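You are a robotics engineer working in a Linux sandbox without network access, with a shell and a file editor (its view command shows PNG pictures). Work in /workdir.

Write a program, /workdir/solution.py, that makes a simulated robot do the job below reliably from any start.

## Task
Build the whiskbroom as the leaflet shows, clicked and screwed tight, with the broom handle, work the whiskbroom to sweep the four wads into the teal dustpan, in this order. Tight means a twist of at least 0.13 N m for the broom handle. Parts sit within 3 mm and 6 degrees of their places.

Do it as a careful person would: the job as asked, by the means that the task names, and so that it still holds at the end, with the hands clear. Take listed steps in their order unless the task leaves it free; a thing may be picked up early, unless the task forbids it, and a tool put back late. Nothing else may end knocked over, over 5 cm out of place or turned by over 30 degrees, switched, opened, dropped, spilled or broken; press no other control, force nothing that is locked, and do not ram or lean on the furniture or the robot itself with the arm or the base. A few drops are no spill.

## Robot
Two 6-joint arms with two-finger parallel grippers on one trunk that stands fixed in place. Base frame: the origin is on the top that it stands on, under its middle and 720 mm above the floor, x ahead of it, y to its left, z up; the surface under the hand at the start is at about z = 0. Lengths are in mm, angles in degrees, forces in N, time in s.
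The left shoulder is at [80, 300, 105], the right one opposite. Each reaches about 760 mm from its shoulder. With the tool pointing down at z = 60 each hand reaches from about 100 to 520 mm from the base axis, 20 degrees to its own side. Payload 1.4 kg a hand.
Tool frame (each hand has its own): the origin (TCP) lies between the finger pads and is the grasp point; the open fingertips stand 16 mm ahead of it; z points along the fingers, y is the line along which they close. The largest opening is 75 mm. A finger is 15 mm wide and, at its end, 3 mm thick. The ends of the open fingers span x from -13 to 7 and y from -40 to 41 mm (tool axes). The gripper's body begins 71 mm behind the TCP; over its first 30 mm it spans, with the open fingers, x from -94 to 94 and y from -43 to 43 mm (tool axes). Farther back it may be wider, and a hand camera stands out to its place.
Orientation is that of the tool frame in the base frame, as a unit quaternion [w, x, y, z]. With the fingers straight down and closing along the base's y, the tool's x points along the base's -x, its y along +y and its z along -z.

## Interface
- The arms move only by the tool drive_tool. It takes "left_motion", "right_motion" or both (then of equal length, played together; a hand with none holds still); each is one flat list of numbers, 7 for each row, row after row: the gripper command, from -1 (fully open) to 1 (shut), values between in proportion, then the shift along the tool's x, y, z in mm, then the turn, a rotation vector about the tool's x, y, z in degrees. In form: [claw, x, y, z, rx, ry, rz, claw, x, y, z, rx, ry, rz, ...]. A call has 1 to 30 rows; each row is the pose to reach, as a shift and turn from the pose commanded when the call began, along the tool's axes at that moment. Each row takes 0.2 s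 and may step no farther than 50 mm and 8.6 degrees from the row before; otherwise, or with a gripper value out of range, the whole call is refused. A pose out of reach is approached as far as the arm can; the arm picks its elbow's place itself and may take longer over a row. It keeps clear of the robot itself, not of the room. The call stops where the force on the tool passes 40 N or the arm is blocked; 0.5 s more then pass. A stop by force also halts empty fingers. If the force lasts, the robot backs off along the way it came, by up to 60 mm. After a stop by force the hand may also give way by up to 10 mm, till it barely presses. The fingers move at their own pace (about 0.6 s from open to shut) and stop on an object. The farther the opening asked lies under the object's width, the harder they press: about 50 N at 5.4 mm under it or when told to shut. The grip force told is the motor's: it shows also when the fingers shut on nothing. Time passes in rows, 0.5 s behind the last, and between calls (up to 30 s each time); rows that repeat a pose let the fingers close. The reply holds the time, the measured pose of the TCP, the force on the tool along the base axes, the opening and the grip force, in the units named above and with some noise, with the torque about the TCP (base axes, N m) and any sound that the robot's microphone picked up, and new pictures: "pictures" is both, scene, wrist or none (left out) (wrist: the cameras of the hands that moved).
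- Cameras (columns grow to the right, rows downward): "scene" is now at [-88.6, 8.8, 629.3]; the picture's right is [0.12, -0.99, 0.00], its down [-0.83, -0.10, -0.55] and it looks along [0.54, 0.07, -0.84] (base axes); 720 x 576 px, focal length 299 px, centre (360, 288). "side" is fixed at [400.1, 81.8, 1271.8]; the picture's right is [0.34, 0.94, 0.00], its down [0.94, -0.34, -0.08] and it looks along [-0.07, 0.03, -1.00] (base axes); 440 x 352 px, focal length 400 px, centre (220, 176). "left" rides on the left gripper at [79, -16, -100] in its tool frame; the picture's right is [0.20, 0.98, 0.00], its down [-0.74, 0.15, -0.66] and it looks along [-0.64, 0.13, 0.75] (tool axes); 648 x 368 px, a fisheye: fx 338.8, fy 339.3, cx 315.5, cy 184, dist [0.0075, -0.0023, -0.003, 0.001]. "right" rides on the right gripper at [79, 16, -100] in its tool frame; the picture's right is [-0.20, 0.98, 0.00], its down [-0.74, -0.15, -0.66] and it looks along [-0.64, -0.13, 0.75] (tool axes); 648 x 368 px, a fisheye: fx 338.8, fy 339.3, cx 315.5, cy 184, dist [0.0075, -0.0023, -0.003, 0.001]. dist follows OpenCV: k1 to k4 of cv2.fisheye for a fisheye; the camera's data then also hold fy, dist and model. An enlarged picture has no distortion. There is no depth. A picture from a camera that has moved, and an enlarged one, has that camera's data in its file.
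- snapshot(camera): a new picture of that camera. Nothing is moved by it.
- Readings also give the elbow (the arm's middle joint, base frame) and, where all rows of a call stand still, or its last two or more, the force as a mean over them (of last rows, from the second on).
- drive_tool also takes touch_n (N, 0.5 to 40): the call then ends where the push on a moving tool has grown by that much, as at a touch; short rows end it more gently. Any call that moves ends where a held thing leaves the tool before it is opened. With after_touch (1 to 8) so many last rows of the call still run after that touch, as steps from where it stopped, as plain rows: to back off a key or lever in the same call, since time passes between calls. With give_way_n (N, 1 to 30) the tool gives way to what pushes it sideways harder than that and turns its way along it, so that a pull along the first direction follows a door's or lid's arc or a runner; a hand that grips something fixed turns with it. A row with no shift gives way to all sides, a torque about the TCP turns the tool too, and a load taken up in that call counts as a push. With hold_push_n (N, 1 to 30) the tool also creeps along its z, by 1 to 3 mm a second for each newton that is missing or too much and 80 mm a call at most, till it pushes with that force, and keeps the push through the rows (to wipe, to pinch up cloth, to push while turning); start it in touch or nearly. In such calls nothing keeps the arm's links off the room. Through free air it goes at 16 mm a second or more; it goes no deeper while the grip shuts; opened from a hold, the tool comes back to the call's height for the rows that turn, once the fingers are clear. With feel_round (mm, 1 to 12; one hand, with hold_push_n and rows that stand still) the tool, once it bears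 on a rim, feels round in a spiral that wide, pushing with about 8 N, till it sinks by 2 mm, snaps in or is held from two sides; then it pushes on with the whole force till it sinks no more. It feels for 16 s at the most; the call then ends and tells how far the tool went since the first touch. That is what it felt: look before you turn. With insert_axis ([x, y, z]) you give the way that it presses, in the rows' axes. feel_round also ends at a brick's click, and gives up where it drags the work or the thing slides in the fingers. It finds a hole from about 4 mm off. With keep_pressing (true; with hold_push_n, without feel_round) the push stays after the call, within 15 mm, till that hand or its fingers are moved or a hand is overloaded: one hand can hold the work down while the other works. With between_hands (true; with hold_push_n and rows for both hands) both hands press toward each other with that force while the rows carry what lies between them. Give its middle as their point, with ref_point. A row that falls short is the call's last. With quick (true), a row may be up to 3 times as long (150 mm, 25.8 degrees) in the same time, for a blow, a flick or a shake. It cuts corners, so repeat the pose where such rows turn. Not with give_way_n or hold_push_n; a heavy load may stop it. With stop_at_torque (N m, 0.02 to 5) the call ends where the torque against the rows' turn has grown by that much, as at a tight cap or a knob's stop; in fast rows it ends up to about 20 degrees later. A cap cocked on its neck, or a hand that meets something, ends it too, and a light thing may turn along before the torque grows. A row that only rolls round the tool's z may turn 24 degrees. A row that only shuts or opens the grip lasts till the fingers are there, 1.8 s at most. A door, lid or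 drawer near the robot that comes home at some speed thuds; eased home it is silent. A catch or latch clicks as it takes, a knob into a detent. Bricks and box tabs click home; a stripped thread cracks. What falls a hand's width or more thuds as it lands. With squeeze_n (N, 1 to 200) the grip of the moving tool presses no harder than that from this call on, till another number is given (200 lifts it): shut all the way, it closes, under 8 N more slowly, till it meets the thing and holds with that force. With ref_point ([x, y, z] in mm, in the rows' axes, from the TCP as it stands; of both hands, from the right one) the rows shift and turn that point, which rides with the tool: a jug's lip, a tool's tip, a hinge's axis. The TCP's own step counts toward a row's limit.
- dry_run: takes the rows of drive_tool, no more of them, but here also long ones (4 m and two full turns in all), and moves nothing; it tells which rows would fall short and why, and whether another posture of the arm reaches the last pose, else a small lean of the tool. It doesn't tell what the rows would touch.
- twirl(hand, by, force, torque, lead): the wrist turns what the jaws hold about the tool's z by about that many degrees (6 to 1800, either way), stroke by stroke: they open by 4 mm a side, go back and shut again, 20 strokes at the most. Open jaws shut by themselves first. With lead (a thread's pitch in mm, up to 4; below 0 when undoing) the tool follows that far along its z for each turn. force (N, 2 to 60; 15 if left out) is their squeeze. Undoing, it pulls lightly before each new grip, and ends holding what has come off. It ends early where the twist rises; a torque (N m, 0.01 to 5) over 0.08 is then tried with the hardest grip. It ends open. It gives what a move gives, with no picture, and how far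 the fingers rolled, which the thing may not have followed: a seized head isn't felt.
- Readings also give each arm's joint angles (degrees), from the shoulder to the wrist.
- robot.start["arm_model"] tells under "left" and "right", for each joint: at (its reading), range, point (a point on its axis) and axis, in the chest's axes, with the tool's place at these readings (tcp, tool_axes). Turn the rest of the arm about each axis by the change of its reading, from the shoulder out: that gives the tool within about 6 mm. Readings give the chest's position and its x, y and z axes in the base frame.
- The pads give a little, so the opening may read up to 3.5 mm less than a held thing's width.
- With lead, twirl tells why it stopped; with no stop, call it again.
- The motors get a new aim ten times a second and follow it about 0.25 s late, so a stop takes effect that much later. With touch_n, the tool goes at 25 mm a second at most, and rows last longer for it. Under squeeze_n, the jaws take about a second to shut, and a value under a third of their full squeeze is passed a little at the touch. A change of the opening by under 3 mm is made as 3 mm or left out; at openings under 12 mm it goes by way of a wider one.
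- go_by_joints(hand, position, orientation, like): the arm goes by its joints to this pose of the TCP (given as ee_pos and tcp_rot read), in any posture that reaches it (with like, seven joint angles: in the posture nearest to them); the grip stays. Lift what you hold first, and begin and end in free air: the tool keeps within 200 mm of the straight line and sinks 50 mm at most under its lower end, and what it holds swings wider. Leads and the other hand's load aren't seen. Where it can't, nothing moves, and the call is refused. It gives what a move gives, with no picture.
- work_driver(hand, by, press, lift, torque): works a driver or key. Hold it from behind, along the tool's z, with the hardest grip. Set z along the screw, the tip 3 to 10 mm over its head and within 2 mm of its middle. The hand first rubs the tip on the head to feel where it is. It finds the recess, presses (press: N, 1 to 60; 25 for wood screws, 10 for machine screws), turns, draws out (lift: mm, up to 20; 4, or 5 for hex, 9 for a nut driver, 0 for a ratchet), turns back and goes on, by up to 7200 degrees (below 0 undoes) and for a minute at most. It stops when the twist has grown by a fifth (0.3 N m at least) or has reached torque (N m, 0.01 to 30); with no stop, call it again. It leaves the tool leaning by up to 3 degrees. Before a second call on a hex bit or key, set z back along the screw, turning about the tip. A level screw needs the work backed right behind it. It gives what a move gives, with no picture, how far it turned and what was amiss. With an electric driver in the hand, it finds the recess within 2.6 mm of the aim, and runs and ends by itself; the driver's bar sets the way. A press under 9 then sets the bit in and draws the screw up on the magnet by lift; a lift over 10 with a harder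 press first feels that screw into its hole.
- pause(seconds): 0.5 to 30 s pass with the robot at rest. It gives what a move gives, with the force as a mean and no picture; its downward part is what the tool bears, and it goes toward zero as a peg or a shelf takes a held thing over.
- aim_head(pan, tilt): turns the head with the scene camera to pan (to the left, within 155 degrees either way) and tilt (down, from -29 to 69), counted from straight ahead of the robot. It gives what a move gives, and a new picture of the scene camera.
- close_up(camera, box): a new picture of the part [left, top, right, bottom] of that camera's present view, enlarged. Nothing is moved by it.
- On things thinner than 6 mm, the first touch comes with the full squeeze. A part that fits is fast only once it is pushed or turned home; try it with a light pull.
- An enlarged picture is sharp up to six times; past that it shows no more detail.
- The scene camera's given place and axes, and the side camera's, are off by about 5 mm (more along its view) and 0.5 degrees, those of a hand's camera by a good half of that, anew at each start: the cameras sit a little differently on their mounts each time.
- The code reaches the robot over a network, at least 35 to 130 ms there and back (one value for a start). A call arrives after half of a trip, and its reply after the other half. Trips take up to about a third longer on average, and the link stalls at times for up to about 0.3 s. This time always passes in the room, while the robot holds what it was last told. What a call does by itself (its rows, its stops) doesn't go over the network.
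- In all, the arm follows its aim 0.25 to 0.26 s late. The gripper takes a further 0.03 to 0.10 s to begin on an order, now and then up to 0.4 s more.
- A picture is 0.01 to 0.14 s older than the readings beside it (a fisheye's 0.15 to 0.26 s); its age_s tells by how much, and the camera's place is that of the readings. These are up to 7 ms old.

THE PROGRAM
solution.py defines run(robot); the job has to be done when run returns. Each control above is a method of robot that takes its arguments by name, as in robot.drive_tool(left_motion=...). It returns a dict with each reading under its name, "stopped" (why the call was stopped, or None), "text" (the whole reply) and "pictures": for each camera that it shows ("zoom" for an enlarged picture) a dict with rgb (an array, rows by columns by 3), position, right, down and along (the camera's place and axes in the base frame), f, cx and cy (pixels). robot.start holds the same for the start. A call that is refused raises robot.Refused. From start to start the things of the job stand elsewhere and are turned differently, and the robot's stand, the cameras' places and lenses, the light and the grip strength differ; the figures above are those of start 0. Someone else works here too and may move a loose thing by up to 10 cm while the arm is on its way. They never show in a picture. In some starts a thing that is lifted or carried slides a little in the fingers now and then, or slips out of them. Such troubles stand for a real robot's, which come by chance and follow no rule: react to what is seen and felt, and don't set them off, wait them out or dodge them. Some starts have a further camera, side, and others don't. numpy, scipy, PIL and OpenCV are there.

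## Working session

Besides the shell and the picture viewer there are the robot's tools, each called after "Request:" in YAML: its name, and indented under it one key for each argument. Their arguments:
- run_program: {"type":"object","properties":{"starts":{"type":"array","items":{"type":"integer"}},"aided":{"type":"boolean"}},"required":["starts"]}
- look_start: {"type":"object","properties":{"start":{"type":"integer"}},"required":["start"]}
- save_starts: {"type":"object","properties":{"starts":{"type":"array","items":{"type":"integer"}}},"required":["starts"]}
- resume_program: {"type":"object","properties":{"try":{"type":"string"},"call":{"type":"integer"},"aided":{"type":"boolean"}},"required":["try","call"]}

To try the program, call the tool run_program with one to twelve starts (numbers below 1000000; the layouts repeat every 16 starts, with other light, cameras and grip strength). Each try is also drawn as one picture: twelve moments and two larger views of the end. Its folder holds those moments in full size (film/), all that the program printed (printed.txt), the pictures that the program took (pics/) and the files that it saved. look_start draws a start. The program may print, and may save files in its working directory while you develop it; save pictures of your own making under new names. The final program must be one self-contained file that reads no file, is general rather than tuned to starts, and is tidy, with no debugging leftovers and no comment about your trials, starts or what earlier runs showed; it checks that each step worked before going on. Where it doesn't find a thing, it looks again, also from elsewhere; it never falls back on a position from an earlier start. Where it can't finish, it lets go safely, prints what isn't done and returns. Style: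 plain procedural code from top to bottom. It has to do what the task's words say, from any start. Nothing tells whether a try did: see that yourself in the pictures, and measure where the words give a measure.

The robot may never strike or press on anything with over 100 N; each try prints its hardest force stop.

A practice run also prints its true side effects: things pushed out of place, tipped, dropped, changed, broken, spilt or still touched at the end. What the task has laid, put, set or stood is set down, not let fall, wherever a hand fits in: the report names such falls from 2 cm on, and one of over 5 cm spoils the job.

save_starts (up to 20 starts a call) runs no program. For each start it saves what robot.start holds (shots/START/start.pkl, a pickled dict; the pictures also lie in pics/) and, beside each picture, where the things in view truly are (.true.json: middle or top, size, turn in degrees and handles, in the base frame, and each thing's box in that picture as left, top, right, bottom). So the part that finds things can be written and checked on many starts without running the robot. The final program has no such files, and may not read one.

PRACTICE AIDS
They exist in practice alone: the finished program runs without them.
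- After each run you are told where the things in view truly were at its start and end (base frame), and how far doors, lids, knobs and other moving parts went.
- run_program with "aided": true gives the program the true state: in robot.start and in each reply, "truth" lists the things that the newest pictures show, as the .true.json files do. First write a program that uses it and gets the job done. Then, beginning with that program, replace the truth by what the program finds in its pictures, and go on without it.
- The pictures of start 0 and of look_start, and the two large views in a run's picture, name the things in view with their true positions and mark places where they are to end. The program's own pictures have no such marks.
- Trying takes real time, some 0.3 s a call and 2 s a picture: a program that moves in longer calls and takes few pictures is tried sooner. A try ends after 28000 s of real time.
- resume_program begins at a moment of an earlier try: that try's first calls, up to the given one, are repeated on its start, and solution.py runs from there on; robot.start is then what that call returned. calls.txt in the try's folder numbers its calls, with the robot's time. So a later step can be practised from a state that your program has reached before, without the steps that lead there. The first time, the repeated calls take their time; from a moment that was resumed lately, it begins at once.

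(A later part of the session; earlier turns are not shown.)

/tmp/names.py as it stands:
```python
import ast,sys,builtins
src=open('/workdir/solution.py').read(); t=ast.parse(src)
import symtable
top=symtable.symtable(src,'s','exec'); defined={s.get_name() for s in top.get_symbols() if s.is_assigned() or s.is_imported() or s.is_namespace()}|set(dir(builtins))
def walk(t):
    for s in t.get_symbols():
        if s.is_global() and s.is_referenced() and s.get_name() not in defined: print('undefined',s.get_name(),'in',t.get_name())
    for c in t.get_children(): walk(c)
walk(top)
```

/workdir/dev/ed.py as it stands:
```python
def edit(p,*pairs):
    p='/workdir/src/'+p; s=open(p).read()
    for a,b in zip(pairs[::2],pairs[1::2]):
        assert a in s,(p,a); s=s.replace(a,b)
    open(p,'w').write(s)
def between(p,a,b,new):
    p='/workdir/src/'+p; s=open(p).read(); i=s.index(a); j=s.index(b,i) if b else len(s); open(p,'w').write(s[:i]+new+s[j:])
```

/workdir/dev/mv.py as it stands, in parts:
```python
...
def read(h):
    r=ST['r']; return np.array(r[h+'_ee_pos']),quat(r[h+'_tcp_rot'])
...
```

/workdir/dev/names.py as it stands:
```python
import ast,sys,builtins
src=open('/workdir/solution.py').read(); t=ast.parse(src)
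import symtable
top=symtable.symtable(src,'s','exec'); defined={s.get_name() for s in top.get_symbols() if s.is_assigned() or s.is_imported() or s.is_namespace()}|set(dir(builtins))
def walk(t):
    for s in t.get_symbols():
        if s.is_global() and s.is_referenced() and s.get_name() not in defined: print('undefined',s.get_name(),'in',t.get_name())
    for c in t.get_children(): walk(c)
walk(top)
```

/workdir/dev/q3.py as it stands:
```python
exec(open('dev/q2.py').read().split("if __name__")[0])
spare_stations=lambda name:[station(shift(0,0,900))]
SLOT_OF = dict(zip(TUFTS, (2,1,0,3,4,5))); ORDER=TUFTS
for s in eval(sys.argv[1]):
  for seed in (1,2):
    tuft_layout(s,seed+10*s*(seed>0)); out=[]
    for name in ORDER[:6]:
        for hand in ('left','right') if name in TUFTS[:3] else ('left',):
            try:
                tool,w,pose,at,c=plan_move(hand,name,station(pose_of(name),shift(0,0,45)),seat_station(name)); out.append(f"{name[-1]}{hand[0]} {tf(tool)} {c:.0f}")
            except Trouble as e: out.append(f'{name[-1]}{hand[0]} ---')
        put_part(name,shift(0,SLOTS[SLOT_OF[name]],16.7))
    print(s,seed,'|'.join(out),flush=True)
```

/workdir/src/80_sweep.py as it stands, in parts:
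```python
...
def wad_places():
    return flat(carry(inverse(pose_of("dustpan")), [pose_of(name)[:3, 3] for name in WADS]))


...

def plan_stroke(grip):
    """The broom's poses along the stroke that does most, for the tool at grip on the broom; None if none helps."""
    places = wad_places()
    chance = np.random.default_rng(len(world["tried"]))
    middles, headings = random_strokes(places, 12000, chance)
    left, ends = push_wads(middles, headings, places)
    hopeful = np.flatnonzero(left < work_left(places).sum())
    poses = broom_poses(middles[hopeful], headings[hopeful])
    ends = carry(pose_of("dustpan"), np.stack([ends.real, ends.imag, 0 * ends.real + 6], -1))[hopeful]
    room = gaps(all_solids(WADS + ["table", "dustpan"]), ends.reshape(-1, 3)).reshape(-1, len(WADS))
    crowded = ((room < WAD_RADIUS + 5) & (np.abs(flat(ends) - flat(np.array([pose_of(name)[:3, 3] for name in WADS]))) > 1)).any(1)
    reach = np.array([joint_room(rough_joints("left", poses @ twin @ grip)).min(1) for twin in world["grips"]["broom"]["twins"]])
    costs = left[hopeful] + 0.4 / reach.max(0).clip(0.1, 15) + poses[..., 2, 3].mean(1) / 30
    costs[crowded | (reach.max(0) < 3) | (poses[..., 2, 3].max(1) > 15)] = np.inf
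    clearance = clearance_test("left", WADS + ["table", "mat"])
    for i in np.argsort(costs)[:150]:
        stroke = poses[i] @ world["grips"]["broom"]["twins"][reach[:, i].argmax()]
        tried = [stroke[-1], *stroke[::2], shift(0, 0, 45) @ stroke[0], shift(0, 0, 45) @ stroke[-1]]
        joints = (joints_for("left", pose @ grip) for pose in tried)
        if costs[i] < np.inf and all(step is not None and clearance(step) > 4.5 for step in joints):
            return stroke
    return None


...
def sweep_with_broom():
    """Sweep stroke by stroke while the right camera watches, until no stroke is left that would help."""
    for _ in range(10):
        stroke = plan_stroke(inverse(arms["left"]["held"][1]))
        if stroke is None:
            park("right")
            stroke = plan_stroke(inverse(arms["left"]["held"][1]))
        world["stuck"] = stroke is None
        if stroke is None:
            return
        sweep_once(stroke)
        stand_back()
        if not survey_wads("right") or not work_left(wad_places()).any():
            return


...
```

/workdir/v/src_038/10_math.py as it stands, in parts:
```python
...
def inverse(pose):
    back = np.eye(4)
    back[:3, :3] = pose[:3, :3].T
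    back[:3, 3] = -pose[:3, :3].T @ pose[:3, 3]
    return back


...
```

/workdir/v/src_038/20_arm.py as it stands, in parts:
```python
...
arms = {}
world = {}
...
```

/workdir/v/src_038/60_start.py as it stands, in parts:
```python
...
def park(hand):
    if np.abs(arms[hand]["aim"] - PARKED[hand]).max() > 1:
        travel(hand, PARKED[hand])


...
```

```bash
cd /workdir && cat src/60_start.py dev/hook.py dev/e10.py
```

```text
# ---------------------------------------------------------------- getting ready

PARTS_MIDDLE = np.array([-50, -270, 12.0])
LOOSE = ["shoulder", "sleeve", "collar", "cap"]


def begin(robot):
    """Set up what is known of the arms and the room before anything is seen."""
    world.clear()
    world.update({"robot": robot, "reading": robot.start, "things": {}, "margin": 25.0, "built": ["bar"], "heard": "",
                  "last seen": {name: PARTS_MIDDLE for name in PARTS}, "in holder": {"handle", *TUFTS}, "searches": 0,
                  "put on": None, "tried": []})
    for hand in SIDE:
        lens = robot.start["pictures"][hand]
        camera = shift(lens["position"])
        camera[:3, :3] = np.array([lens["right"], lens["down"], lens["along"]]).T
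        left, _, right = np.linalg.svd(camera[:3, :3])
        camera[:3, :3] = left @ right
        calibration = CALIBRATION_GUESS.copy()
        calibration[:2] = -415, -30
        arms[hand] = {"calibration": calibration, "aim": read_joints(hand), "lag": np.zeros(6), "pull": np.zeros(6), "claw": -1.0,
                      "fixes": [], "watching": False,
                      "doubt": np.diag(CALIBRATION_DOUBT ** 2), "first": read_joints(hand),
                      "mount": inverse(read_pose(hand)) @ camera, "load": np.zeros((0, 4)),
                      "lens": (lens["f"], (lens["cx"], lens["cy"]), lens["rgb"].shape[:2])}
    put_thing("table", [block((-900, 900), (-900, 1200), (-700, 0))])
    put_thing("mat", [MAT])
    put_thing("posts", POSTS + [SPARE_PEG])
    put_thing("parts' space", [block((-260, 130), (-410, -110), (0, 130))])
    put_thing("dustpan's space", [block((-220, 330), (320, 720), (0, 80))])
    put_part("bar", np.eye(4))
    put_thing("holders", HOLDER_BLOCKS)
    for name, (x, y) in zip(TUFTS, HOLDERS):
        put_part(name, shift(x, y, MAT_TOP))
    put_part("handle", shift(HANDLE_PEG))
    put_room("left")
    world["grips"] = all_grips()


# Joint angles from which each hand's camera sees the mat and the jig, well above everything.
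SURVEY = {"left": [(40, -3, 87, 79, 92, 24), (51, 29, 53, 81, 99, 64), (12, -5, 109, 45, 42, 56),
                   (22, 16, 80, 81, 72, -34), (65, 3, 96, 75, 120, -103), (76, -47, 135, 46, 123, -98)],
          "right": [(53, 9, 79, 78, 93, 32), (44, 31, 48, 80, 95, 80), (-11, -13, 109, 72, 36, 2),
                    (28, 20, 74, 77, 36, -18), (73, 10, 93, 84, 125, -80), (55, -22, 110, 68, 102, -106)]}


def put_room(hand):
    """Note the fixed surroundings and the space behind the jig, which are known from the robot's foot."""
    base = base_pose(arms[hand]["calibration"])
    first = arms[hand]["first"]
    base[:3, 3] += tool_at(hand, first)[:3, 3] - carry(base, links(hand, first)[-1][:3, 3])
    jig = inverse(base)[0, 3]
    put_thing("room", [block((jig + 290, 900), (-900, 1200), (0, 900)), box(30, 30, 0, 700), box(55, 55, 0, 40)], base)
    put_thing("wall", WALL, base @ shift(0, NEAREST_WALL, 0))
    put_thing("edge's space", [block((-300, 900), (770, 900), (0, 20))], base)
    put_thing("cloth's space", [solid([(jig + x, y, z) for x, z in ((95, 0), (95, 70), (200, 115), (290, 115), (290, 0))
                                       for y in (100, 335)])], base)
    put_thing("leaflet's space", [solid([(x, y, z) for x, z in ((450, 0), (620, 275), (700, 0), (700, 275))
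                                         for y in (-480, 110)])], base)


def find_kit(hand):
    """Look at the kit from several sides until the arm knows where it stands."""
    views = []
    for joints in SURVEY[hand]:
        travel(hand, np.array(joints, float))
        rest(hand)
        views.append(take_picture(hand))
        views[-1]["fixed"] = fix_on_kit(views[-1])
    for view in views:
        view["fixed"] = view["fixed"] or fix_on_kit(view)
    if sum(view["fixed"] for view in views) < 3:
        raise Trouble(f"the {hand} camera did not find the kit")
    learn_grey(hand, [view for view in views if view["fixed"]])
    put_room(hand)
    world["survey"] = views


def rise():
    """Lift both hands out from among the things."""
    for hand in SIDE:
        play(hand, timed(hand, [arms[hand]["aim"], arms[hand]["aim"] - (0, 22, 0, 0, 0, 0)], 0.7))


def park(hand):
    if np.abs(arms[hand]["aim"] - PARKED[hand]).max() > 1:
        travel(hand, PARKED[hand])


def find_loose_parts():
    """Find the leaflet and the parts that lie about."""
    wide = []
    for toward in ((0.3, 0.1, -1), (0.1, -0.6, -1), (0.7, 0.5, -1)):
        go_to_look("right", PARTS_MIDDLE, 250, 330, toward, slack=15)
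        wide.append(take_picture("right", PARTS_MIDDLE, 250))
        fix_on_kit(wide[-1])
    find_leaflet(world["survey"] + wide)
    find_wall(wide)
    find_parts(LOOSE, wide, PARTS_MIDDLE, 260)
    world["things"].pop("parts' space", None)
    world["margin"] = 12.0


import pickle, time, traceback, resource
_LOG=open('log.txt','w',buffering=1); VIEWS=[]; NCALL=[0]; TRUTH={}; SEEN=set(); FORCES=[]
np.set_printoptions(precision=2,suppress=True,linewidth=170)
import builtins; _print=builtins.print
def log(*a): _print(f"[{NCALL[0]} t={world['reading']['t']:.0f} cpu={time.process_time():.0f}]",*a,file=_LOG)
_take=take_picture
def take_picture(*a,**k):
    v=_take(*a,**k); VIEWS.append(v); v['n']=NCALL[0]
    v['jpg']=cv2.imencode('.jpg',v['rgb'],[1,97,cv2.IMWRITE_JPEG_SAMPLING_FACTOR,cv2.IMWRITE_JPEG_SAMPLING_FACTOR_444])[1]
    if len(VIEWS)>16 and not any(VIEWS[-17] is s for s in world.get('survey',[])):
        for key in('log','rgb','tones','warmth'): VIEWS[-17].pop(key,None)
    v['things']={k:t['pose'] for k,t in world['things'].items()}; v['calibration']=arms[v['hand']]['calibration'].copy(); return v
_call=call
def call(control,**k):
    NCALL[0]+=1
    r=_call(control,**k)
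    for t in r.get('truth') or []: TRUTH[t['name']+(str(round(t['centre'][0]/60))+str(round(t['centre'][1]/30)) if 'tuft' in t['name'] else '')]=t
    for key in r:
        if key not in SEEN and not SEEN.add(key) and key not in world['robot'].start and 'times; it has' not in key and 'joints allow' not in key and 'mean force' not in key and key not in('truth',): log('KEY',key,str(r[key])[:300])
    for line in r.get('text','').split('\n'):
        if control!='close_up' and not line.startswith(('t:','left_','right_','chest','head','left ','right ','heard','stop')) and line.strip() and line[:25] not in SEEN:
            log('TEXT',line[:200])
            if 'sound' not in line and 'click' not in line: SEEN.add(line[:25])
    if control=='drive_tool':
        for h in SIDE:
            if h+'_motion' in k: FORCES.append((h,NCALL[0],arms[h]['aim'].copy(),k[h+'_motion'][-7:],read_joints(h),r[h+'_force'],r[h+'_moment'],r.get('stopped')))
    if r.get('heard'): log('HEARD',r['heard'])
    if r.get('stopped'): log('STOP',r['stopped'][:110],[read_joints(h).round() for h in SIDE if h+'_motion' in k])
    return r
def dump():
    out=[{k:x for k,x in v.items() if k not in('log','rgb','tones','warmth')} for v in VIEWS]
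    pickle.dump({'views':out,'forces':FORCES,'truth':TRUTH,'last':{k:v for k,v in world['reading'].items() if k!='pictures'},'arms':arms,'world':{k:v for k,v in world.items() if k not in('robot','reading','grips','survey')},'start':{k:v for k,v in world['robot'].start.items() if k!='pictures'}},open('data.pkl','wb'))
DONE=[]
def checkpoint(name):
    DONE.append(name); call('pause',seconds=0.5)
    pickle.dump((NCALL[0],DONE,arms,{k:v for k,v in world.items() if k not in('robot','reading','grips','survey')},TRUTH),open(f'ck_{name.replace(" ","")}.pkl','wb')); log('CHECKPOINT',name,resource.getrusage(0).ru_maxrss//1024,'MB',time.strftime('%H:%M'))
def todo(name): return name not in DONE
def run(robot):
    if RESUME:
        import base64,zlib
        NCALL[0],done,a,w,t=pickle.loads(zlib.decompress(base64.b64decode(RESUME))); DONE.extend(done); arms.update(a); world.update(w); TRUTH.update(t)
        for h in SIDE: arms[h].setdefault('troubles',0); arms[h].setdefault('lag',np.zeros(6)); arms[h].setdefault('pull',np.zeros(6))
        world.setdefault('put on',None); world.setdefault('tried',[]); world.setdefault('last seen',{}); world.setdefault('searches',0); world.setdefault('in holder',set())
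        world.update(heard='',robot=robot,reading=robot.start,grips=all_grips())
    try: experiment(robot)
    except Exception: log(traceback.format_exc()); _print('ERROR')
    dump()
def true_at(name):
    b=TRUTH['bristle bar']; return carry(inverse(shift(*b['centre'][:2],0)@turn_z(b['yaw']+90)),TRUTH[name]['centre'])

def traced(f,show=lambda r:r):
    def g(*a,**k):
        r=f(*a,**k); log(f.__name__,*[x for x in a if isinstance(x,str)],show(r)); return r
    g.__name__=f.__name__
    return g
def tf(T): return 'h%.0f l%.0f %s'%(heading(T[:3,2]),angle_between(T[:3,2],-UP),'lo' if T[2,0]<0 else 'hi')
plan_move=traced(plan_move,lambda r:(tf(r[0]),r[1],r[2][:3,3].round(),r[3]))
best_pose=traced(best_pose,lambda r:(r[0][:3,3].round(1),'tilt',round(angle_between(r[0][:3,2],UP)),'yaw',round(heading(r[0][:3,0])),round(r[1],2)))
_ch=check_hold
def check_hold(hand,views):
    a=held_pose(hand); r=_ch(hand,views)
    for v in views: v['held']=held(hand)
    log('check_hold',change_between(a,held_pose(hand)).round(1),'at',held_pose(hand)[:3,3].round(1),'share %.2f'%r,[round(float(v.get('share',-1)),2) for v in views]); return r
_st=settle
def settle(hand,start,goal,point,within,**k):
    n=NCALL[0]; r=_st(hand,start,goal,point,within,**k); log('settle',NCALL[0]-n,(carry(tool_now(hand),point)-carry(goal,point)).round(1),change_between(goal,tool_now(hand))[3:].round(1)); return r
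take=traced(take,lambda r:[opening(h) for h in SIDE])
def F(h): return np.array(world['reading'][h+'_force'])
def M(h): return np.array(world['reading'][h+'_moment'])
def text(): return world['reading']['text']

def tr(name):
    t=TRUTH[name]; return true_at(name).round(1),'yaw',t['yaw']-TRUTH['bristle bar']['yaw'],'tilt',t['tilt'],'bar',TRUTH['bristle bar']['centre'],TRUTH['bristle bar']['tilt']

def print(*a): log('PRINT',*a)
FULL={'shoulder':'broom shoulder','sleeve':'grip sleeve','collar':'broom collar','cap':'hanging cap','handle':'broom handle'}
height_seen=traced(height_seen,lambda r:(r if r is None else round(r,1),M('right')[2]))
search=traced(search,lambda r:'')
set_down=traced(set_down,lambda r:'')
BAR0=[None]
def true_at(name):
    if BAR0[0] is None:
        b=TRUTH.setdefault('bar0',TRUTH['bristle bar']); BAR0[0]=shift(*b['centre'][:2],0)@turn_z(b['yaw']+90)
    return carry(inverse(BAR0[0]),TRUTH[name]['centre'])
def show_wads(r):
    out=[]
    for n in WADS+['dustpan']:
        k='teal dustpan' if n=='dustpan' else n.replace('amber','orange').replace(' ',' tissue ')
        if k in TRUTH and n in world['things']: out.append((true_at(k)-pose_of(n)[:3,3])[:2].round())
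    return r,out,(wad_places().round(),work_left(wad_places()),pose_of('dustpan')[:2,3].round(),round(heading(pose_of('dustpan')[:3,0]))) if r else ''
survey_wads=traced(survey_wads,show_wads)
plan_stroke=traced(plan_stroke,lambda S:S if S is None else [(p[:3,3].round(),round(heading(p[:3,0]))) for p in S[::16]])
move_dustpan=traced(move_dustpan); put_aside=traced(put_aside); get_clear=traced(get_clear); push=traced(push)
_tb=take_broom
def take_broom():
    _tb(); checkpoint('broom')
def experiment(robot):
    try:
        if todo('ready'):
            begin(robot); get_ready(); checkpoint('ready')
        if 'bristle bar' in TRUTH: true_at('bristle bar')
        for name in ORDER:
            if todo(name):
                persist(add_part,name)
                if name in FULL and FULL[name] in TRUTH: log('TRUTH',name,tr(FULL[name]))
                checkpoint(name)
        if world['built']: finish_broom()
        persist(sweep_wads); log('ALL DONE')
    except Trouble as trouble:
        log('GAVE UP',trouble)
    withdraw()
```

```bash
cd /workdir && python - <<'E'
exec(open('dev/ed.py').read())
edit('80_sweep.py','''def plan_stroke(grip):
    """The broom's poses along the stroke that does most, for the tool at grip on the broom; None if none helps."""
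    places = wad_places()
    chance = np.random.default_rng(len(world["tried"]))
''','''def plan_stroke(grip, batch=0):
    """The broom's poses along the best of a batch of strokes, for the tool at grip on the broom; None if none helps."""
    places = wad_places()
    chance = np.random.default_rng([len(world["tried"]), batch])
''','''        stroke = plan_stroke(inverse(arms["left"]["held"][1]))
        if stroke is None:
            park("right")
            stroke = plan_stroke(inverse(arms["left"]["held"][1]))
        world["stuck"] = stroke is None
''','''        for batch in range(4):
            stroke = plan_stroke(inverse(arms["left"]["held"][1]), batch)
            if stroke is not None:
                break
            park("right")
        world["stuck"] = stroke is None
''')
E
time python dev/q3.py "range(16)" 2>&1 | cut -c1-230
```

```text
0 1 1l h0 l42 lo 5|1r h90 l51 lo 5|2l h0 l33 lo 14|2r h90 l57 lo 5|3l ---|3r h90 l63 lo 7|4l h0 l39 lo 5|5l h0 l39 lo 5|6l h0 l36 lo 5
0 2 1l h0 l42 lo 5|1r h90 l51 lo 5|2l ---|2r h90 l57 lo 5|3l ---|3r h90 l63 lo 7|4l h0 l42 lo 6|5l h0 l39 lo 5|6l h0 l39 lo 5
1 1 1l h0 l42 lo 5|1r h90 l51 lo 5|2l h0 l36 lo 8|2r h90 l57 lo 6|3l ---|3r h90 l60 lo 7|4l h0 l39 lo 6|5l h0 l36 lo 5|6l h0 l36 lo 5
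1 2 1l h0 l39 lo 5|1r h90 l51 lo 5|2l h0 l36 lo 7|2r h90 l54 lo 5|3l ---|3r h90 l60 lo 6|4l h0 l36 lo 5|5l h0 l36 lo 5|6l h0 l33 lo 5
2 1 1l h0 l36 lo 5|1r h90 l48 lo 4|2l h0 l30 lo 8|2r h90 l54 lo 5|3l ---|3r h90 l60 lo 6|4l h0 l33 lo 5|5l h0 l30 lo 5|6l h0 l30 lo 5
2 2 1l h0 l39 lo 5|1r h90 l48 lo 5|2l h0 l33 lo 10|2r h90 l54 lo 5|3l ---|3r h90 l60 lo 6|4l h0 l36 lo 6|5l h0 l36 lo 5|6l h0 l36 lo 5
3 1 1l h0 l42 lo 4|1r h90 l57 lo 6|2l h0 l42 lo 6|2r h90 l60 lo 6|3l ---|3r h90 l63 lo 8|4l h0 l42 lo 5|5l h0 l39 lo 5|6l h0 l39 lo 5
3 2 1l h0 l42 lo 5|1r h90 l57 lo 5|2l h0 l45 lo 6|2r h90 l60 lo 6|3l ---|3r h90 l63 lo 7|4l h0 l39 lo 6|5l h0 l36 lo 5|6l h0 l36 lo 5
4 1 1l h0 l48 lo 6|1r h0 l57 lo 6|2l h0 l54 lo 8|2r h90 l66 lo 7|3l ---|3r h90 l66 lo 9|4l h0 l45 lo 7|5l h0 l39 lo 6|6l h0 l39 lo 5
4 2 1l h0 l48 lo 6|1r h0 l57 lo 6|2l h0 l54 lo 8|2r h90 l66 lo 7|3l ---|3r h90 l63 lo 8|4l h0 l45 lo 7|5l h0 l42 lo 6|6l h0 l36 lo 5
5 1 1l h0 l39 lo 5|1r h90 l54 lo 5|2l h0 l39 lo 7|2r h90 l57 lo 5|3l ---|3r h90 l63 lo 7|4l h0 l36 lo 5|5l h0 l36 lo 5|6l h0 l33 lo 5
5 2 1l h0 l42 lo 5|1r h90 l54 lo 5|2l h0 l39 lo 7|2r h90 l57 lo 5|3l ---|3r h90 l63 lo 7|4l h0 l39 lo 6|5l h0 l36 lo 5|6l h0 l36 lo 5
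6 1 1l h0 l42 lo 5|1r h90 l54 lo 5|2l h0 l36 lo 13|2r h90 l57 lo 5|3l ---|3r h90 l60 lo 6|4l h0 l39 lo 6|5l h0 l39 lo 6|6l h0 l39 lo 5
6 2 1l h0 l42 lo 5|1r h90 l51 lo 5|2l h0 l36 lo 8|2r h90 l57 lo 5|3l ---|3r h90 l60 lo 6|4l h0 l39 lo 6|5l h0 l36 lo 5|6l h0 l36 lo 5
7 1 1l h0 l42 lo 5|1r h90 l54 lo 5|2l h0 l39 lo 7|2r h90 l57 lo 6|3l ---|3r h90 l63 lo 7|4l h0 l39 lo 5|5l h0 l36 lo 5|6l h0 l36 lo 5
7 2 1l h0 l42 lo 5|1r h90 l54 lo 5|2l h0 l39 lo 9|2r h90 l57 lo 5|3l ---|3r h90 l63 lo 7|4l h0 l42 lo 6|5l h0 l39 lo 6|6l h0 l39 lo 5
8 1 1l h0 l48 lo 5|1r h90 l63 lo 6|2l h0 l51 lo 6|2r h90 l66 lo 6|3l h0 l54 lo 7|3r h90 l66 lo 8|4l h0 l45 lo 6|5l h0 l42 lo 5|6l h0 l39 lo 5
8 2 1l h0 l48 lo 5|1r h90 l66 lo 6|2l h0 l51 lo 7|2r h90 l66 lo 6|3l h0 l51 lo 7|3r h90 l66 lo 8|4l h0 l45 lo 6|5l h0 l42 lo 5|6l h0 l42 lo 5
9 1 1l h0 l42 lo 5|1r h90 l54 lo 5|2l h0 l36 lo 7|2r h90 l57 lo 6|3l ---|3r h90 l63 lo 7|4l h0 l39 lo 6|5l h0 l39 lo 5|6l h0 l36 lo 5
9 2 1l h0 l42 lo 5|1r h90 l54 lo 5|2l ---|2r h90 l57 lo 5|3l ---|3r h90 l63 lo 7|4l h0 l42 lo 6|5l h0 l39 lo 5|6l h0 l39 lo 5
10 1 1l h0 l39 lo 4|1r h90 l57 lo 5|2l h0 l33 lo 7|2r h90 l60 lo 5|3l ---|3r h90 l63 lo 7|4l h0 l36 lo 5|5l h0 l36 lo 5|6l h0 l33 lo 5
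10 2 1l h0 l42 lo 5|1r h90 l54 lo 5|2l h0 l33 lo 14|2r h90 l57 lo 6|3l ---|3r h90 l63 lo 7|4l h0 l39 lo 6|5l h0 l39 lo 5|6l h0 l36 lo 5
11 1 1l h0 l51 lo 5|1r h90 l54 lo 6|2l h0 l54 lo 7|2r h90 l57 lo 6|3l h0 l51 lo 10|3r h90 l60 lo 7|4l h0 l48 lo 6|5l h0 l45 lo 6|6l h0 l42 lo 5
11 2 1l h0 l51 lo 5|1r h90 l54 lo 6|2l h0 l54 lo 7|2r h90 l57 lo 6|3l h0 l54 lo 8|3r h90 l60 lo 6|4l h0 l48 lo 6|5l h0 l45 lo 6|6l h0 l42 lo 5
12 1 1l h0 l39 lo 5|1r h90 l48 lo 4|2l ---|2r h90 l54 lo 5|3l ---|3r h90 l60 lo 6|4l h0 l39 lo 5|5l h0 l36 lo 5|6l h0 l36 lo 5
12 2 1l h0 l36 lo 5|1r h90 l45 lo 4|2l h0 l30 lo 10|2r h90 l54 lo 5|3l ---|3r h90 l60 lo 6|4l h0 l33 lo 5|5l h0 l33 lo 5|6l h0 l30 lo 5
13 1 1l h0 l54 lo 6|1r h0 l60 lo 6|2l h0 l60 lo 7|2r h90 l63 lo 6|3l h0 l63 lo 8|3r h90 l60 lo 7|4l h0 l51 lo 6|5l h0 l48 lo 6|6l h0 l45 lo 5
13 2 1l h0 l54 lo 6|1r h90 l60 lo 6|2l h0 l57 lo 7|2r h90 l63 lo 6|3l h0 l63 lo 8|3r h90 l60 lo 7|4l h0 l51 lo 6|5l h0 l48 lo 6|6l h0 l45 lo 5
14 1 1l h0 l48 lo 6|1r h0 l57 lo 6|2l h0 l54 lo 8|2r h90 l63 lo 6|3l ---|3r h90 l63 lo 7|4l h0 l45 lo 6|5l h0 l42 lo 6|6l h0 l39 lo 5
14 2 1l h0 l48 lo 6|1r h90 l60 lo 6|2l h0 l54 lo 8|2r h90 l63 lo 6|3l ---|3r h90 l63 lo 7|4l h0 l45 lo 6|5l h0 l42 lo 6|6l h0 l39 lo 5
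15 1 1l h0 l39 lo 5|1r h90 l54 lo 5|2l h0 l39 lo 7|2r h90 l57 lo 6|3l ---|3r h90 l63 lo 7|4l h0 l36 lo 6|5l h0 l36 lo 5|6l h0 l33 lo 5
15 2 1l h0 l42 lo 5|1r h90 l54 lo 5|2l h0 l36 lo 8|2r h90 l57 lo 6|3l ---|3r h90 l63 lo 7|4l h0 l39 lo 6|5l h0 l36 lo 5|6l h0 l36 lo 5
real	0m37.339s
user	0m31.358s
sys	0m6.048s
```

```bash
cd /workdir && ./mk e10 && python dev/names.py; mkdir -p v/src_040 && cp src/*.py v/src_040/; tail -c 100 solution.py
```

```text
'ALL DONE')
    except Trouble as trouble:
        log('GAVE UP',trouble)
    withdraw()

RESUME=''
```

Request:
run_program:
  starts: [192,193,195,197,199,201,203,205]
  aided: true

```text
start 192: the program ran to its end; ended at 1296 s after 678 calls; force stops 0; side effects: none; picture: runs/040_start192/film.png
truly, at the start (base frame, mm): bristle bar middle [395.0, 41.0, 95.0], turned -92.0 degrees; broom collar middle [467.0, -158.0, 6.0], turned -95.0 degrees; grip sleeve middle [232.0, -142.0, 33.0], turned 127.0 degrees; bristle tuft middle [362.0, 317.0, 58.0], turned -92.0 degrees; bristle tuft middle [361.0, 257.0, 58.0], turned -92.0 degrees; bristle tuft middle [359.0, 197.0, 58.0], turned -92.0 degrees; bristle tuft middle [252.0, 320.0, 58.0], turned -92.0 degrees; bristle tuft middle [251.0, 260.0, 58.0], turned -92.0 degrees; bristle tuft middle [249.0, 200.0, 58.0], turned -92.0 degrees; broom shoulder middle [374.0, -171.0, 47.0], turned -92.0 degrees; broom handle middle [294.0, -146.0, 67.0], turned -92.0 degrees; hanging cap middle [268.0, -225.0, 22.0], turned 65.0 degrees; teal dustpan middle [491.0, 615.0, 32.0], turned -93.0 degrees; orange tissue wad middle [304.0, 438.0, 13.0], turned 167.0 degrees; small yellow t-shirt middle [606.0, 229.0, 32.0], its own corners (two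 of the hem, then the upper outer ends) [[527.0, 225.0, 1.0], [599.0, 233.0, 1.0], [655.0, 131.0, 1.0], [551.0, 306.0, 1.0]], the middle of its top edge [690.0, 206.0, 5.0], 21% lying open; whiskbroom leaflet middle [601.0, -145.0, 133.0], turned -88.0 degrees
truly, at the end (base frame, mm): bristle bar middle [212.0, -20.0, 24.0], turned -32.0 degrees; broom collar middle [247.0, 36.0, 23.0], turned -32.0 degrees; grip sleeve middle [294.0, 112.0, 21.0], turned 148.0 degrees; bristle tuft middle [142.0, -12.0, 25.0], turned -32.0 degrees; bristle tuft middle [164.0, -25.0, 25.0], turned -32.0 degrees; bristle tuft middle [185.0, -39.0, 25.0], turned -32.0 degrees; bristle tuft middle [250.0, -80.0, 25.0], turned -32.0 degrees; bristle tuft middle [228.0, -66.0, 25.0], turned -32.0 degrees; bristle tuft middle [207.0, -53.0, 25.0], turned -32.0 degrees; broom shoulder middle [235.0, 17.0, 24.0], turned -32.0 degrees; broom handle middle [281.0, 90.0, 22.0], turned 148.0 degrees; hanging cap middle [315.0, 144.0, 21.0], turned 148.0 degrees; teal dustpan middle [506.0, 482.0, 32.0], turned 179.0 degrees; red tissue wad middle [457.0, 468.0, 17.0], turned 53.0 degrees; green tissue wad middle [461.0, 514.0, 17.0], turned -6.0 degrees; purple tissue wad middle [463.0, 544.0, 18.0], turned 86.0 degrees

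start 193: the program ran to its end; ended at 1294 s after 652 calls; force stops 0; side effects: none; picture: runs/040_start193/film.png
truly, at the start (base frame, mm): bristle bar middle [392.0, 36.0, 95.0], turned -89.0 degrees; broom collar middle [246.0, -154.0, 15.0], turned -104.0 degrees; grip sleeve middle [458.0, -228.0, 24.0], turned -178.0 degrees; bristle tuft middle [348.0, 311.0, 58.0], turned -89.0 degrees; bristle tuft middle [349.0, 251.0, 58.0], turned -89.0 degrees; bristle tuft middle [350.0, 191.0, 58.0], turned -89.0 degrees; bristle tuft middle [238.0, 309.0, 58.0], turned -89.0 degrees; bristle tuft middle [239.0, 249.0, 58.0], turned -89.0 degrees; bristle tuft middle [240.0, 189.0, 58.0], turned -89.0 degrees; broom shoulder middle [381.0, -177.0, 47.0], turned -89.0 degrees; broom handle middle [300.0, -155.0, 67.0], turned -89.0 degrees; hanging cap middle [253.0, -307.0, 13.0], turned -16.0 degrees; teal dustpan middle [514.0, 498.0, 32.0], turned -180.0 degrees; orange tissue wad middle [340.0, 446.0, 13.0], turned 157.0 degrees; red tissue wad middle [263.0, 437.0, 13.0], turned 15.0 degrees; small yellow t-shirt middle [606.0, 229.0, 32.0], its own corners (two of the hem, then the upper outer ends) [[527.0, 225.0, 1.0], [599.0, 233.0, 1.0], [655.0, 131.0, 1.0], [551.0, 306.0, 1.0]], the middle of its top edge [690.0, 206.0, 5.0], 21% lying open
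truly, at the end (base frame, mm): bristle bar middle [210.0, -33.0, 24.0], turned -30.0 degrees; broom collar middle [243.0, 25.0, 23.0], turned -30.0 degrees; grip sleeve middle [287.0, 103.0, 23.0], turned -28.0 degrees; bristle tuft middle [140.0, -27.0, 25.0], turned -30.0 degrees; bristle tuft middle [162.0, -40.0, 25.0], turned -30.0 degrees; bristle tuft middle [184.0, -53.0, 24.0], turned -30.0 degrees; bristle tuft middle [251.0, -90.0, 24.0], turned -30.0 degrees; bristle tuft middle [228.0, -78.0, 24.0], turned -30.0 degrees; bristle tuft middle [206.0, -65.0, 24.0], turned -30.0 degrees; broom shoulder middle [232.0, 6.0, 24.0], turned -30.0 degrees; broom handle middle [274.0, 80.0, 23.0], turned 150.0 degrees; hanging cap middle [306.0, 136.0, 23.0], turned 150.0 degrees; teal dustpan middle [514.0, 498.0, 32.0], turned -180.0 degrees; red tissue wad middle [467.0, 492.0, 17.0], turned -80.0 degrees; orange tissue wad middle [473.0, 455.0, 17.0], turned 157.0 degrees; green tissue wad middle [466.0, 548.0, 18.0], turned 56.0 degrees

start 195: the program ran to its end; ended at 1300 s after 661 calls; force stops 0; side effects: none; picture: runs/040_start195/film.png
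truly, at the start (base frame, mm): bristle bar middle [432.0, 39.0, 95.0], turned -91.0 degrees; broom collar middle [286.0, -171.0, 15.0], turned -57.0 degrees; grip sleeve middle [365.0, -240.0, 33.0], turned 150.0 degrees; bristle tuft middle [397.0, 314.0, 58.0], turned -91.0 degrees; bristle tuft middle [396.0, 254.0, 58.0], turned -91.0 degrees; bristle tuft middle [395.0, 194.0, 58.0], turned -91.0 degrees; bristle tuft middle [288.0, 317.0, 58.0], turned -91.0 degrees; bristle tuft middle [286.0, 257.0, 58.0], turned -91.0 degrees; bristle tuft middle [285.0, 197.0, 58.0], turned -91.0 degrees; broom shoulder middle [435.0, -205.0, 23.0], turned 94.0 degrees; broom handle middle [333.0, -149.0, 67.0], turned -91.0 degrees; hanging cap middle [276.0, -287.0, 9.0], turned -160.0 degrees; teal dustpan middle [557.0, 549.0, 32.0], turned 97.0 degrees; orange tissue wad middle [364.0, 452.0, 13.0], turned 167.0 degrees; red tissue wad middle [288.0, 438.0, 13.0], turned 27.0 degrees; green tissue wad middle [295.0, 512.0, 13.0], turned 8.0 degrees
truly, at the end (base frame, mm): bristle bar middle [255.0, -25.0, 25.0], turned -32.0 degrees; broom collar middle [291.0, 31.0, 24.0], turned -33.0 degrees; grip sleeve middle [338.0, 108.0, 22.0], turned 146.0 degrees; bristle tuft middle [185.0, -16.0, 25.0], turned -32.0 degrees; bristle tuft middle [206.0, -30.0, 25.0], turned -32.0 degrees; bristle tuft middle [228.0, -44.0, 25.0], turned -32.0 degrees; bristle tuft middle [293.0, -85.0, 25.0], turned -32.0 degrees; bristle tuft middle [271.0, -71.0, 25.0], turned -32.0 degrees; bristle tuft middle [249.0, -57.0, 25.0], turned -32.0 degrees; broom shoulder middle [278.0, 12.0, 24.0], turned 148.0 degrees; broom handle middle [324.0, 85.0, 23.0], turned 147.0 degrees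; hanging cap middle [358.0, 139.0, 21.0], turned -32.0 degrees; teal dustpan middle [570.0, 495.0, 32.0], turned 180.0 degrees; orange tissue wad middle [527.0, 467.0, 17.0], turned 92.0 degrees; green tissue wad middle [525.0, 525.0, 18.0], turned 44.0 degrees; purple tissue wad middle [532.0, 554.0, 18.0], turned 0.0 degrees

start 197: the program ran to its end; ended at 1781 s after 1040 calls; force stops 0; side effects: none; picture: runs/040_start197/film.png
truly, at the start (base frame, mm): bristle bar middle [415.0, 40.0, 95.0], turned -90.0 degrees; broom collar middle [279.0, -319.0, 6.0], turned -38.0 degrees; grip sleeve middle [293.0, -205.0, 33.0], turned -38.0 degrees; bristle tuft middle [375.0, 315.0, 58.0], turned -90.0 degrees; bristle tuft middle [375.0, 255.0, 58.0], turned -90.0 degrees; bristle tuft middle [375.0, 195.0, 58.0], turned -90.0 degrees; bristle tuft middle [265.0, 315.0, 58.0], turned -90.0 degrees; bristle tuft middle [265.0, 255.0, 58.0], turned -90.0 degrees; bristle tuft middle [265.0, 195.0, 58.0], turned -90.0 degrees; broom shoulder middle [392.0, -272.0, 22.0], turned -101.0 degrees; broom handle middle [320.0, -150.0, 67.0], turned -90.0 degrees; hanging cap middle [231.0, -193.0, 22.0], turned -112.0 degrees; teal dustpan middle [518.0, 480.0, 32.0], turned 173.0 degrees; orange tissue wad middle [313.0, 439.0, 13.0], turned 169.0 degrees; whiskbroom leaflet middle [572.0, -154.0, 133.0], turned -88.0 degrees; red tissue wad middle [243.0, 432.0, 13.0], turned 4.0 degrees
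truly, at the end (base frame, mm): bristle bar middle [416.0, 41.0, 95.0], turned -90.0 degrees; broom collar middle [287.0, 12.0, 15.0], turned -26.0 degrees; grip sleeve middle [294.0, -205.0, 33.0], turned -38.0 degrees; bristle tuft middle [416.0, 105.0, 65.0], turned -90.0 degrees; bristle tuft middle [416.0, 79.0, 65.0], turned -90.0 degrees; bristle tuft middle [416.0, 54.0, 65.0], turned -90.0 degrees; bristle tuft middle [416.0, -23.0, 65.0], turned -90.0 degrees; bristle tuft middle [416.0, 3.0, 65.0], turned -90.0 degrees; bristle tuft middle [416.0, 28.0, 65.0], turned -90.0 degrees; broom shoulder middle [416.0, 41.0, 139.0], turned 90.0 degrees; broom handle middle [321.0, -150.0, 67.0], turned -90.0 degrees; hanging cap middle [232.0, -193.0, 22.0], turned -112.0 degrees; teal dustpan middle [518.0, 480.0, 32.0], turned 173.0 degrees; purple tissue wad middle [314.0, 530.0, 14.0], turned 1.0 degrees; orange tissue wad middle [313.0, 439.0, 13.0], turned 169.0 degrees; green tissue wad middle [254.0, 498.0, 13.0], turned 13.0 degrees

start 199: the program ran to its end; ended at 1285 s after 655 calls; force stops 0; side effects: none; picture: runs/040_start199/film.png
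truly, at the start (base frame, mm): bristle bar middle [415.0, 40.0, 95.0], turned -90.0 degrees; broom collar middle [420.0, -303.0, 6.0], turned -69.0 degrees; grip sleeve middle [226.0, -138.0, 33.0], turned -157.0 degrees; bristle tuft middle [375.0, 315.0, 58.0], turned -90.0 degrees; bristle tuft middle [375.0, 255.0, 58.0], turned -90.0 degrees; bristle tuft middle [375.0, 195.0, 58.0], turned -90.0 degrees; bristle tuft middle [265.0, 315.0, 58.0], turned -90.0 degrees; bristle tuft middle [265.0, 255.0, 58.0], turned -90.0 degrees; bristle tuft middle [265.0, 195.0, 58.0], turned -90.0 degrees; broom shoulder middle [400.0, -173.0, 47.0], turned -90.0 degrees; broom handle middle [320.0, -150.0, 67.0], turned -90.0 degrees; hanging cap middle [304.0, -274.0, 17.0], turned -15.0 degrees; teal dustpan middle [518.0, 494.0, 32.0], turned 165.0 degrees; orange tissue wad middle [326.0, 440.0, 13.0], turned 163.0 degrees; small yellow t-shirt middle [606.0, 229.0, 32.0], its own corners (two of the hem, then the upper outer ends) [[527.0, 225.0, 1.0], [599.0, 233.0, 1.0], [655.0, 131.0, 1.0], [551.0, 306.0, 1.0]], the middle of its top edge [690.0, 206.0, 5.0], 21% lying open; red tissue wad middle [251.0, 443.0, 13.0], turned 13.0 degrees
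truly, at the end (base frame, mm): bristle bar middle [234.0, -27.0, 24.0], turned -31.0 degrees; broom collar middle [267.0, 30.0, 23.0], turned -32.0 degrees; grip sleeve middle [313.0, 107.0, 22.0], turned -30.0 degrees; bristle tuft middle [163.0, -21.0, 24.0], turned -31.0 degrees; bristle tuft middle [185.0, -34.0, 24.0], turned -31.0 degrees; bristle tuft middle [207.0, -47.0, 25.0], turned -31.0 degrees; bristle tuft middle [273.0, -86.0, 25.0], turned -31.0 degrees; bristle tuft middle [251.0, -73.0, 25.0], turned -31.0 degrees; bristle tuft middle [229.0, -60.0, 25.0], turned -31.0 degrees; broom shoulder middle [256.0, 11.0, 24.0], turned -31.0 degrees; broom handle middle [300.0, 84.0, 23.0], turned 149.0 degrees; hanging cap middle [332.0, 139.0, 22.0], turned 149.0 degrees; teal dustpan middle [518.0, 494.0, 32.0], turned 165.0 degrees; orange tissue wad middle [472.0, 476.0, 13.0], turned 83.0 degrees; red tissue wad middle [473.0, 442.0, 17.0], turned -126.0 degrees; green tissue wad middle [488.0, 543.0, 16.0], turned 85.0 degrees

start 201: the program ran to its end; ended at 1739 s after 842 calls; force stops 1, the hardest at 40 N; side effects: none; picture: runs/040_start201/film.png
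truly, at the start (base frame, mm): bristle bar middle [415.0, 40.0, 95.0], turned -90.0 degrees; broom collar middle [343.0, -339.0, 6.0], turned 71.0 degrees; grip sleeve middle [294.0, -259.0, 33.0], turned -36.0 degrees; bristle tuft middle [375.0, 315.0, 58.0], turned -90.0 degrees; bristle tuft middle [375.0, 255.0, 58.0], turned -90.0 degrees; bristle tuft middle [375.0, 195.0, 58.0], turned -90.0 degrees; bristle tuft middle [265.0, 315.0, 58.0], turned -90.0 degrees; bristle tuft middle [265.0, 255.0, 58.0], turned -90.0 degrees; bristle tuft middle [265.0, 195.0, 58.0], turned -90.0 degrees; broom shoulder middle [400.0, -173.0, 47.0], turned -90.0 degrees; broom handle middle [320.0, -150.0, 67.0], turned -90.0 degrees; hanging cap middle [474.0, -138.0, 12.0], turned -96.0 degrees; teal dustpan middle [518.0, 479.0, 32.0], turned 178.0 degrees; orange tissue wad middle [316.0, 443.0, 13.0], turned 171.0 degrees; small yellow t-shirt middle [606.0, 229.0, 32.0], its own corners (two of the hem, then the upper outer ends) [[527.0, 225.0, 1.0], [599.0, 233.0, 1.0], [655.0, 131.0, 1.0], [551.0, 306.0, 1.0]], the middle of its top edge [690.0, 206.0, 5.0], 21% lying open; red tissue wad middle [233.0, 428.0, 13.0], turned 6.0 degrees
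truly, at the end (base frame, mm): bristle bar middle [417.0, 39.0, 95.0], turned -90.0 degrees; broom collar middle [417.0, 39.0, 161.0], turned 108.0 degrees; grip sleeve middle [417.0, 39.0, 251.0], turned -64.0 degrees; bristle tuft middle [417.0, 103.0, 65.0], turned -90.0 degrees; bristle tuft middle [417.0, 77.0, 65.0], turned -90.0 degrees; bristle tuft middle [417.0, 52.0, 65.0], turned -90.0 degrees; bristle tuft middle [417.0, -25.0, 65.0], turned -90.0 degrees; bristle tuft middle [417.0, 1.0, 65.0], turned -90.0 degrees; bristle tuft middle [417.0, 26.0, 65.0], turned -90.0 degrees; broom shoulder middle [417.0, 39.0, 139.0], turned -90.0 degrees; broom handle middle [417.0, 39.0, 225.0], turned 122.0 degrees; hanging cap middle [313.0, -9.0, 18.0], turned 76.0 degrees; teal dustpan middle [518.0, 479.0, 32.0], turned 178.0 degrees; orange tissue wad middle [316.0, 443.0, 13.0], turned 171.0 degrees; purple tissue wad middle [348.0, 535.0, 14.0], turned -4.0 degrees; green tissue wad middle [254.0, 503.0, 13.0], turned 18.0 degrees

start 203: the program ran to its end; ended at 2478 s after 1267 calls; force stops 0; side effects: none; picture: runs/040_start203/film.png
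truly, at the start (base frame, mm): bristle bar middle [448.0, -8.0, 95.0], turned -93.0 degrees; broom collar middle [275.0, -251.0, 15.0], turned 21.0 degrees; grip sleeve middle [422.0, -350.0, 24.0], turned -143.0 degrees; bristle tuft middle [421.0, 269.0, 58.0], turned -93.0 degrees; bristle tuft middle [419.0, 209.0, 58.0], turned -93.0 degrees; bristle tuft middle [416.0, 149.0, 58.0], turned -93.0 degrees; bristle tuft middle [312.0, 274.0, 58.0], turned -93.0 degrees; bristle tuft middle [309.0, 214.0, 58.0], turned -93.0 degrees; bristle tuft middle [306.0, 155.0, 58.0], turned -93.0 degrees; broom shoulder middle [437.0, -206.0, 23.0], turned -121.0 degrees; broom handle middle [344.0, -193.0, 67.0], turned -93.0 degrees; hanging cap middle [332.0, -313.0, 18.0], turned 48.0 degrees; teal dustpan middle [577.0, 426.0, 32.0], turned -177.0 degrees; orange tissue wad middle [377.0, 406.0, 13.0], turned 156.0 degrees; red tissue wad middle [290.0, 414.0, 13.0], turned 9.0 degrees; purple tissue wad middle [374.0, 475.0, 14.0], turned -18.0 degrees
truly, at the end (base frame, mm): bristle bar middle [387.0, -2.0, 25.0], turned -132.0 degrees; broom collar middle [275.0, -251.0, 15.0], turned 21.0 degrees; grip sleeve middle [422.0, -350.0, 24.0], turned -143.0 degrees; bristle tuft middle [412.0, 61.0, 21.0], turned -132.0 degrees; bristle tuft middle [390.0, 46.0, 21.0], turned -132.0 degrees; bristle tuft middle [373.0, 27.0, 21.0], turned -132.0 degrees; bristle tuft middle [338.0, -44.0, 23.0], turned -130.0 degrees; bristle tuft middle [348.0, -20.0, 21.0], turned -130.0 degrees; bristle tuft middle [363.0, 3.0, 21.0], turned -132.0 degrees; broom shoulder middle [437.0, -206.0, 23.0], turned -121.0 degrees; broom handle middle [344.0, -193.0, 67.0], turned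 -93.0 degrees; hanging cap middle [332.0, -313.0, 18.0], turned 49.0 degrees; teal dustpan middle [577.0, 426.0, 32.0], turned -177.0 degrees; green tissue wad middle [289.0, 470.0, 13.0], turned 10.0 degrees; purple tissue wad middle [374.0, 475.0, 14.0], turned -18.0 degrees; red tissue wad middle [290.0, 414.0, 13.0], turned 9.0 degrees

start 205: the program ran to its end; ended at 1359 s after 710 calls; force stops 0; side effects: none; picture: runs/040_start205/film.png
truly, at the start (base frame, mm): bristle bar middle [465.0, -10.0, 95.0], turned -90.0 degrees; broom collar middle [346.0, -377.0, 6.0], turned 123.0 degrees; grip sleeve middle [429.0, -397.0, 24.0], turned -169.0 degrees; bristle tuft middle [424.0, 264.0, 58.0], turned -92.0 degrees; bristle tuft middle [425.0, 205.0, 58.0], turned -90.0 degrees; bristle tuft middle [425.0, 145.0, 58.0], turned -90.0 degrees; bristle tuft middle [315.0, 265.0, 58.0], turned -90.0 degrees; bristle tuft middle [315.0, 205.0, 58.0], turned -90.0 degrees; bristle tuft middle [315.0, 145.0, 58.0], turned -90.0 degrees; broom shoulder middle [441.0, -255.0, 23.0], turned -84.0 degrees; broom handle middle [370.0, -200.0, 67.0], turned -90.0 degrees; hanging cap middle [284.0, -343.0, 13.0], turned 120.0 degrees; teal dustpan middle [527.0, 507.0, 32.0], turned -85.0 degrees; orange tissue wad middle [376.0, 391.0, 13.0], turned 151.0 degrees; red tissue wad middle [296.0, 389.0, 13.0], turned 11.0 degrees; purple tissue wad middle [363.0, 477.0, 14.0], turned -3.0 degrees
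truly, at the end (base frame, mm): bristle bar middle [282.0, -75.0, 24.0], turned -30.0 degrees; broom collar middle [316.0, -19.0, 24.0], turned -28.0 degrees; grip sleeve middle [361.0, 59.0, 22.0], turned -29.0 degrees; bristle tuft middle [212.0, -69.0, 24.0], turned -30.0 degrees; bristle tuft middle [234.0, -82.0, 25.0], turned -30.0 degrees; bristle tuft middle [256.0, -95.0, 25.0], turned -30.0 degrees; bristle tuft middle [322.0, -134.0, 25.0], turned -30.0 degrees; bristle tuft middle [300.0, -121.0, 25.0], turned -30.0 degrees; bristle tuft middle [278.0, -108.0, 25.0], turned -30.0 degrees; broom shoulder middle [304.0, -37.0, 24.0], turned 150.0 degrees; broom handle middle [347.0, 36.0, 22.0], turned 149.0 degrees; hanging cap middle [380.0, 91.0, 21.0], turned -30.0 degrees; teal dustpan middle [558.0, 462.0, 32.0], turned 180.0 degrees; whiskbroom leaflet middle [624.0, -237.0, 133.0], turned -87.0 degrees; green tissue wad middle [514.0, 485.0, 17.0], turned 3.0 degrees; orange tissue wad middle [521.0, 435.0, 17.0], turned 92.0 degrees
```

```bash
cd /workdir; for r in runs/040*; do echo == $r; grep "PRINT\|GAVE\|ALL DONE\|STOP\|Trace\|Error" $r/log.txt | cut -c1-170 | head -16; done
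```

```text
== runs/040_start192
[675 t=1288 cpu=155] ALL DONE
== runs/040_start193
[649 t=1285 cpu=163] ALL DONE
== runs/040_start195
[658 t=1292 cpu=146] ALL DONE
== runs/040_start197
[430 t=765 cpu=103] PRINT the collar did not go on
[491 t=860 cpu=112] PRINT the collar did not go on
[576 t=1010 cpu=132] PRINT the collar did not go on
[638 t=1108 cpu=144] PRINT the collar did not go on
[722 t=1252 cpu=158] PRINT the collar did not go on
[780 t=1345 cpu=170] PRINT the collar did not go on
[863 t=1486 cpu=186] PRINT the collar did not go on
[923 t=1582 cpu=200] PRINT the collar did not go on
[943 t=1618 cpu=203] PRINT the collar is not where it was seen
[1028 t=1756 cpu=219] PRINT the collar did not go on
[1028 t=1756 cpu=219] GAVE UP giving up after ten attempts
== runs/040_start199
[652 t=1277 cpu=158] ALL DONE
== runs/040_start201
[562 t=1116 cpu=136] PRINT the right arm does not reach that far
[566 t=1126 cpu=136] PRINT the right arm does not reach that far
[593 t=1182 cpu=145] PRINT the cap is not where it was seen
[640 t=1289 cpu=178] PRINT the right hand found no way to take the cap
[693 t=1415 cpu=211] PRINT the left arm does not reach that far
[699 t=1426 cpu=211] PRINT the left arm does not reach that far
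[787 t=1596 cpu=228] PRINT the cap did not go on
[800 t=1620 cpu=231] PRINT the right arm does not reach that far
[811 t=1645 cpu=232] STOP stopped in row 1 (right hand): the force on the tool passed its limit at 40 N (the readings are from after the [array([ 63.,  13., 118.,  25., 1
[811 t=1645 cpu=232] PRINT the right arm did not get through: stopped in row 1 (right hand): the force on the tool passed its limit at 40 N (the readings are from after t
[839 t=1731 cpu=259] PRINT the cap is not where it was seen
[839 t=1731 cpu=259] GAVE UP giving up after ten attempts
== runs/040_start203
[272 t=469 cpu=72] STOP stopped in row 1 (left hand): the held thing left the tool; the commanded pose is now the measured one [array([ 56.,  21., 101.,  31., 128., -28.]
[272 t=469 cpu=72] PRINT the left arm did not get through: stopped in row 1 (left hand): the held thing left the tool; the commanded pose is now the measured one
[299 t=530 cpu=74] PRINT the tuft 6 does not sit home
[314 t=561 cpu=82] PRINT the tuft 6 is not where it was seen
[450 t=833 cpu=154] PRINT the tuft 6 was not found
[584 t=1083 cpu=237] PRINT the tuft 6 was not found
[718 t=1333 cpu=323] PRINT the tuft 6 was not found
[858 t=1625 cpu=423] PRINT the tuft 6 was not found
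[995 t=1914 cpu=529] PRINT the tuft 6 was not found
[1130 t=2184 cpu=642] PRINT the tuft 6 was not found
[1264 t=2470 cpu=763] PRINT the tuft 6 was not found
[1264 t=2470 cpu=763] GAVE UP giving up after ten attempts
== runs/040_start205
[345 t=626 cpu=88] PRINT the collar is not where it was seen
[707 t=1352 cpu=162] ALL DONE
```

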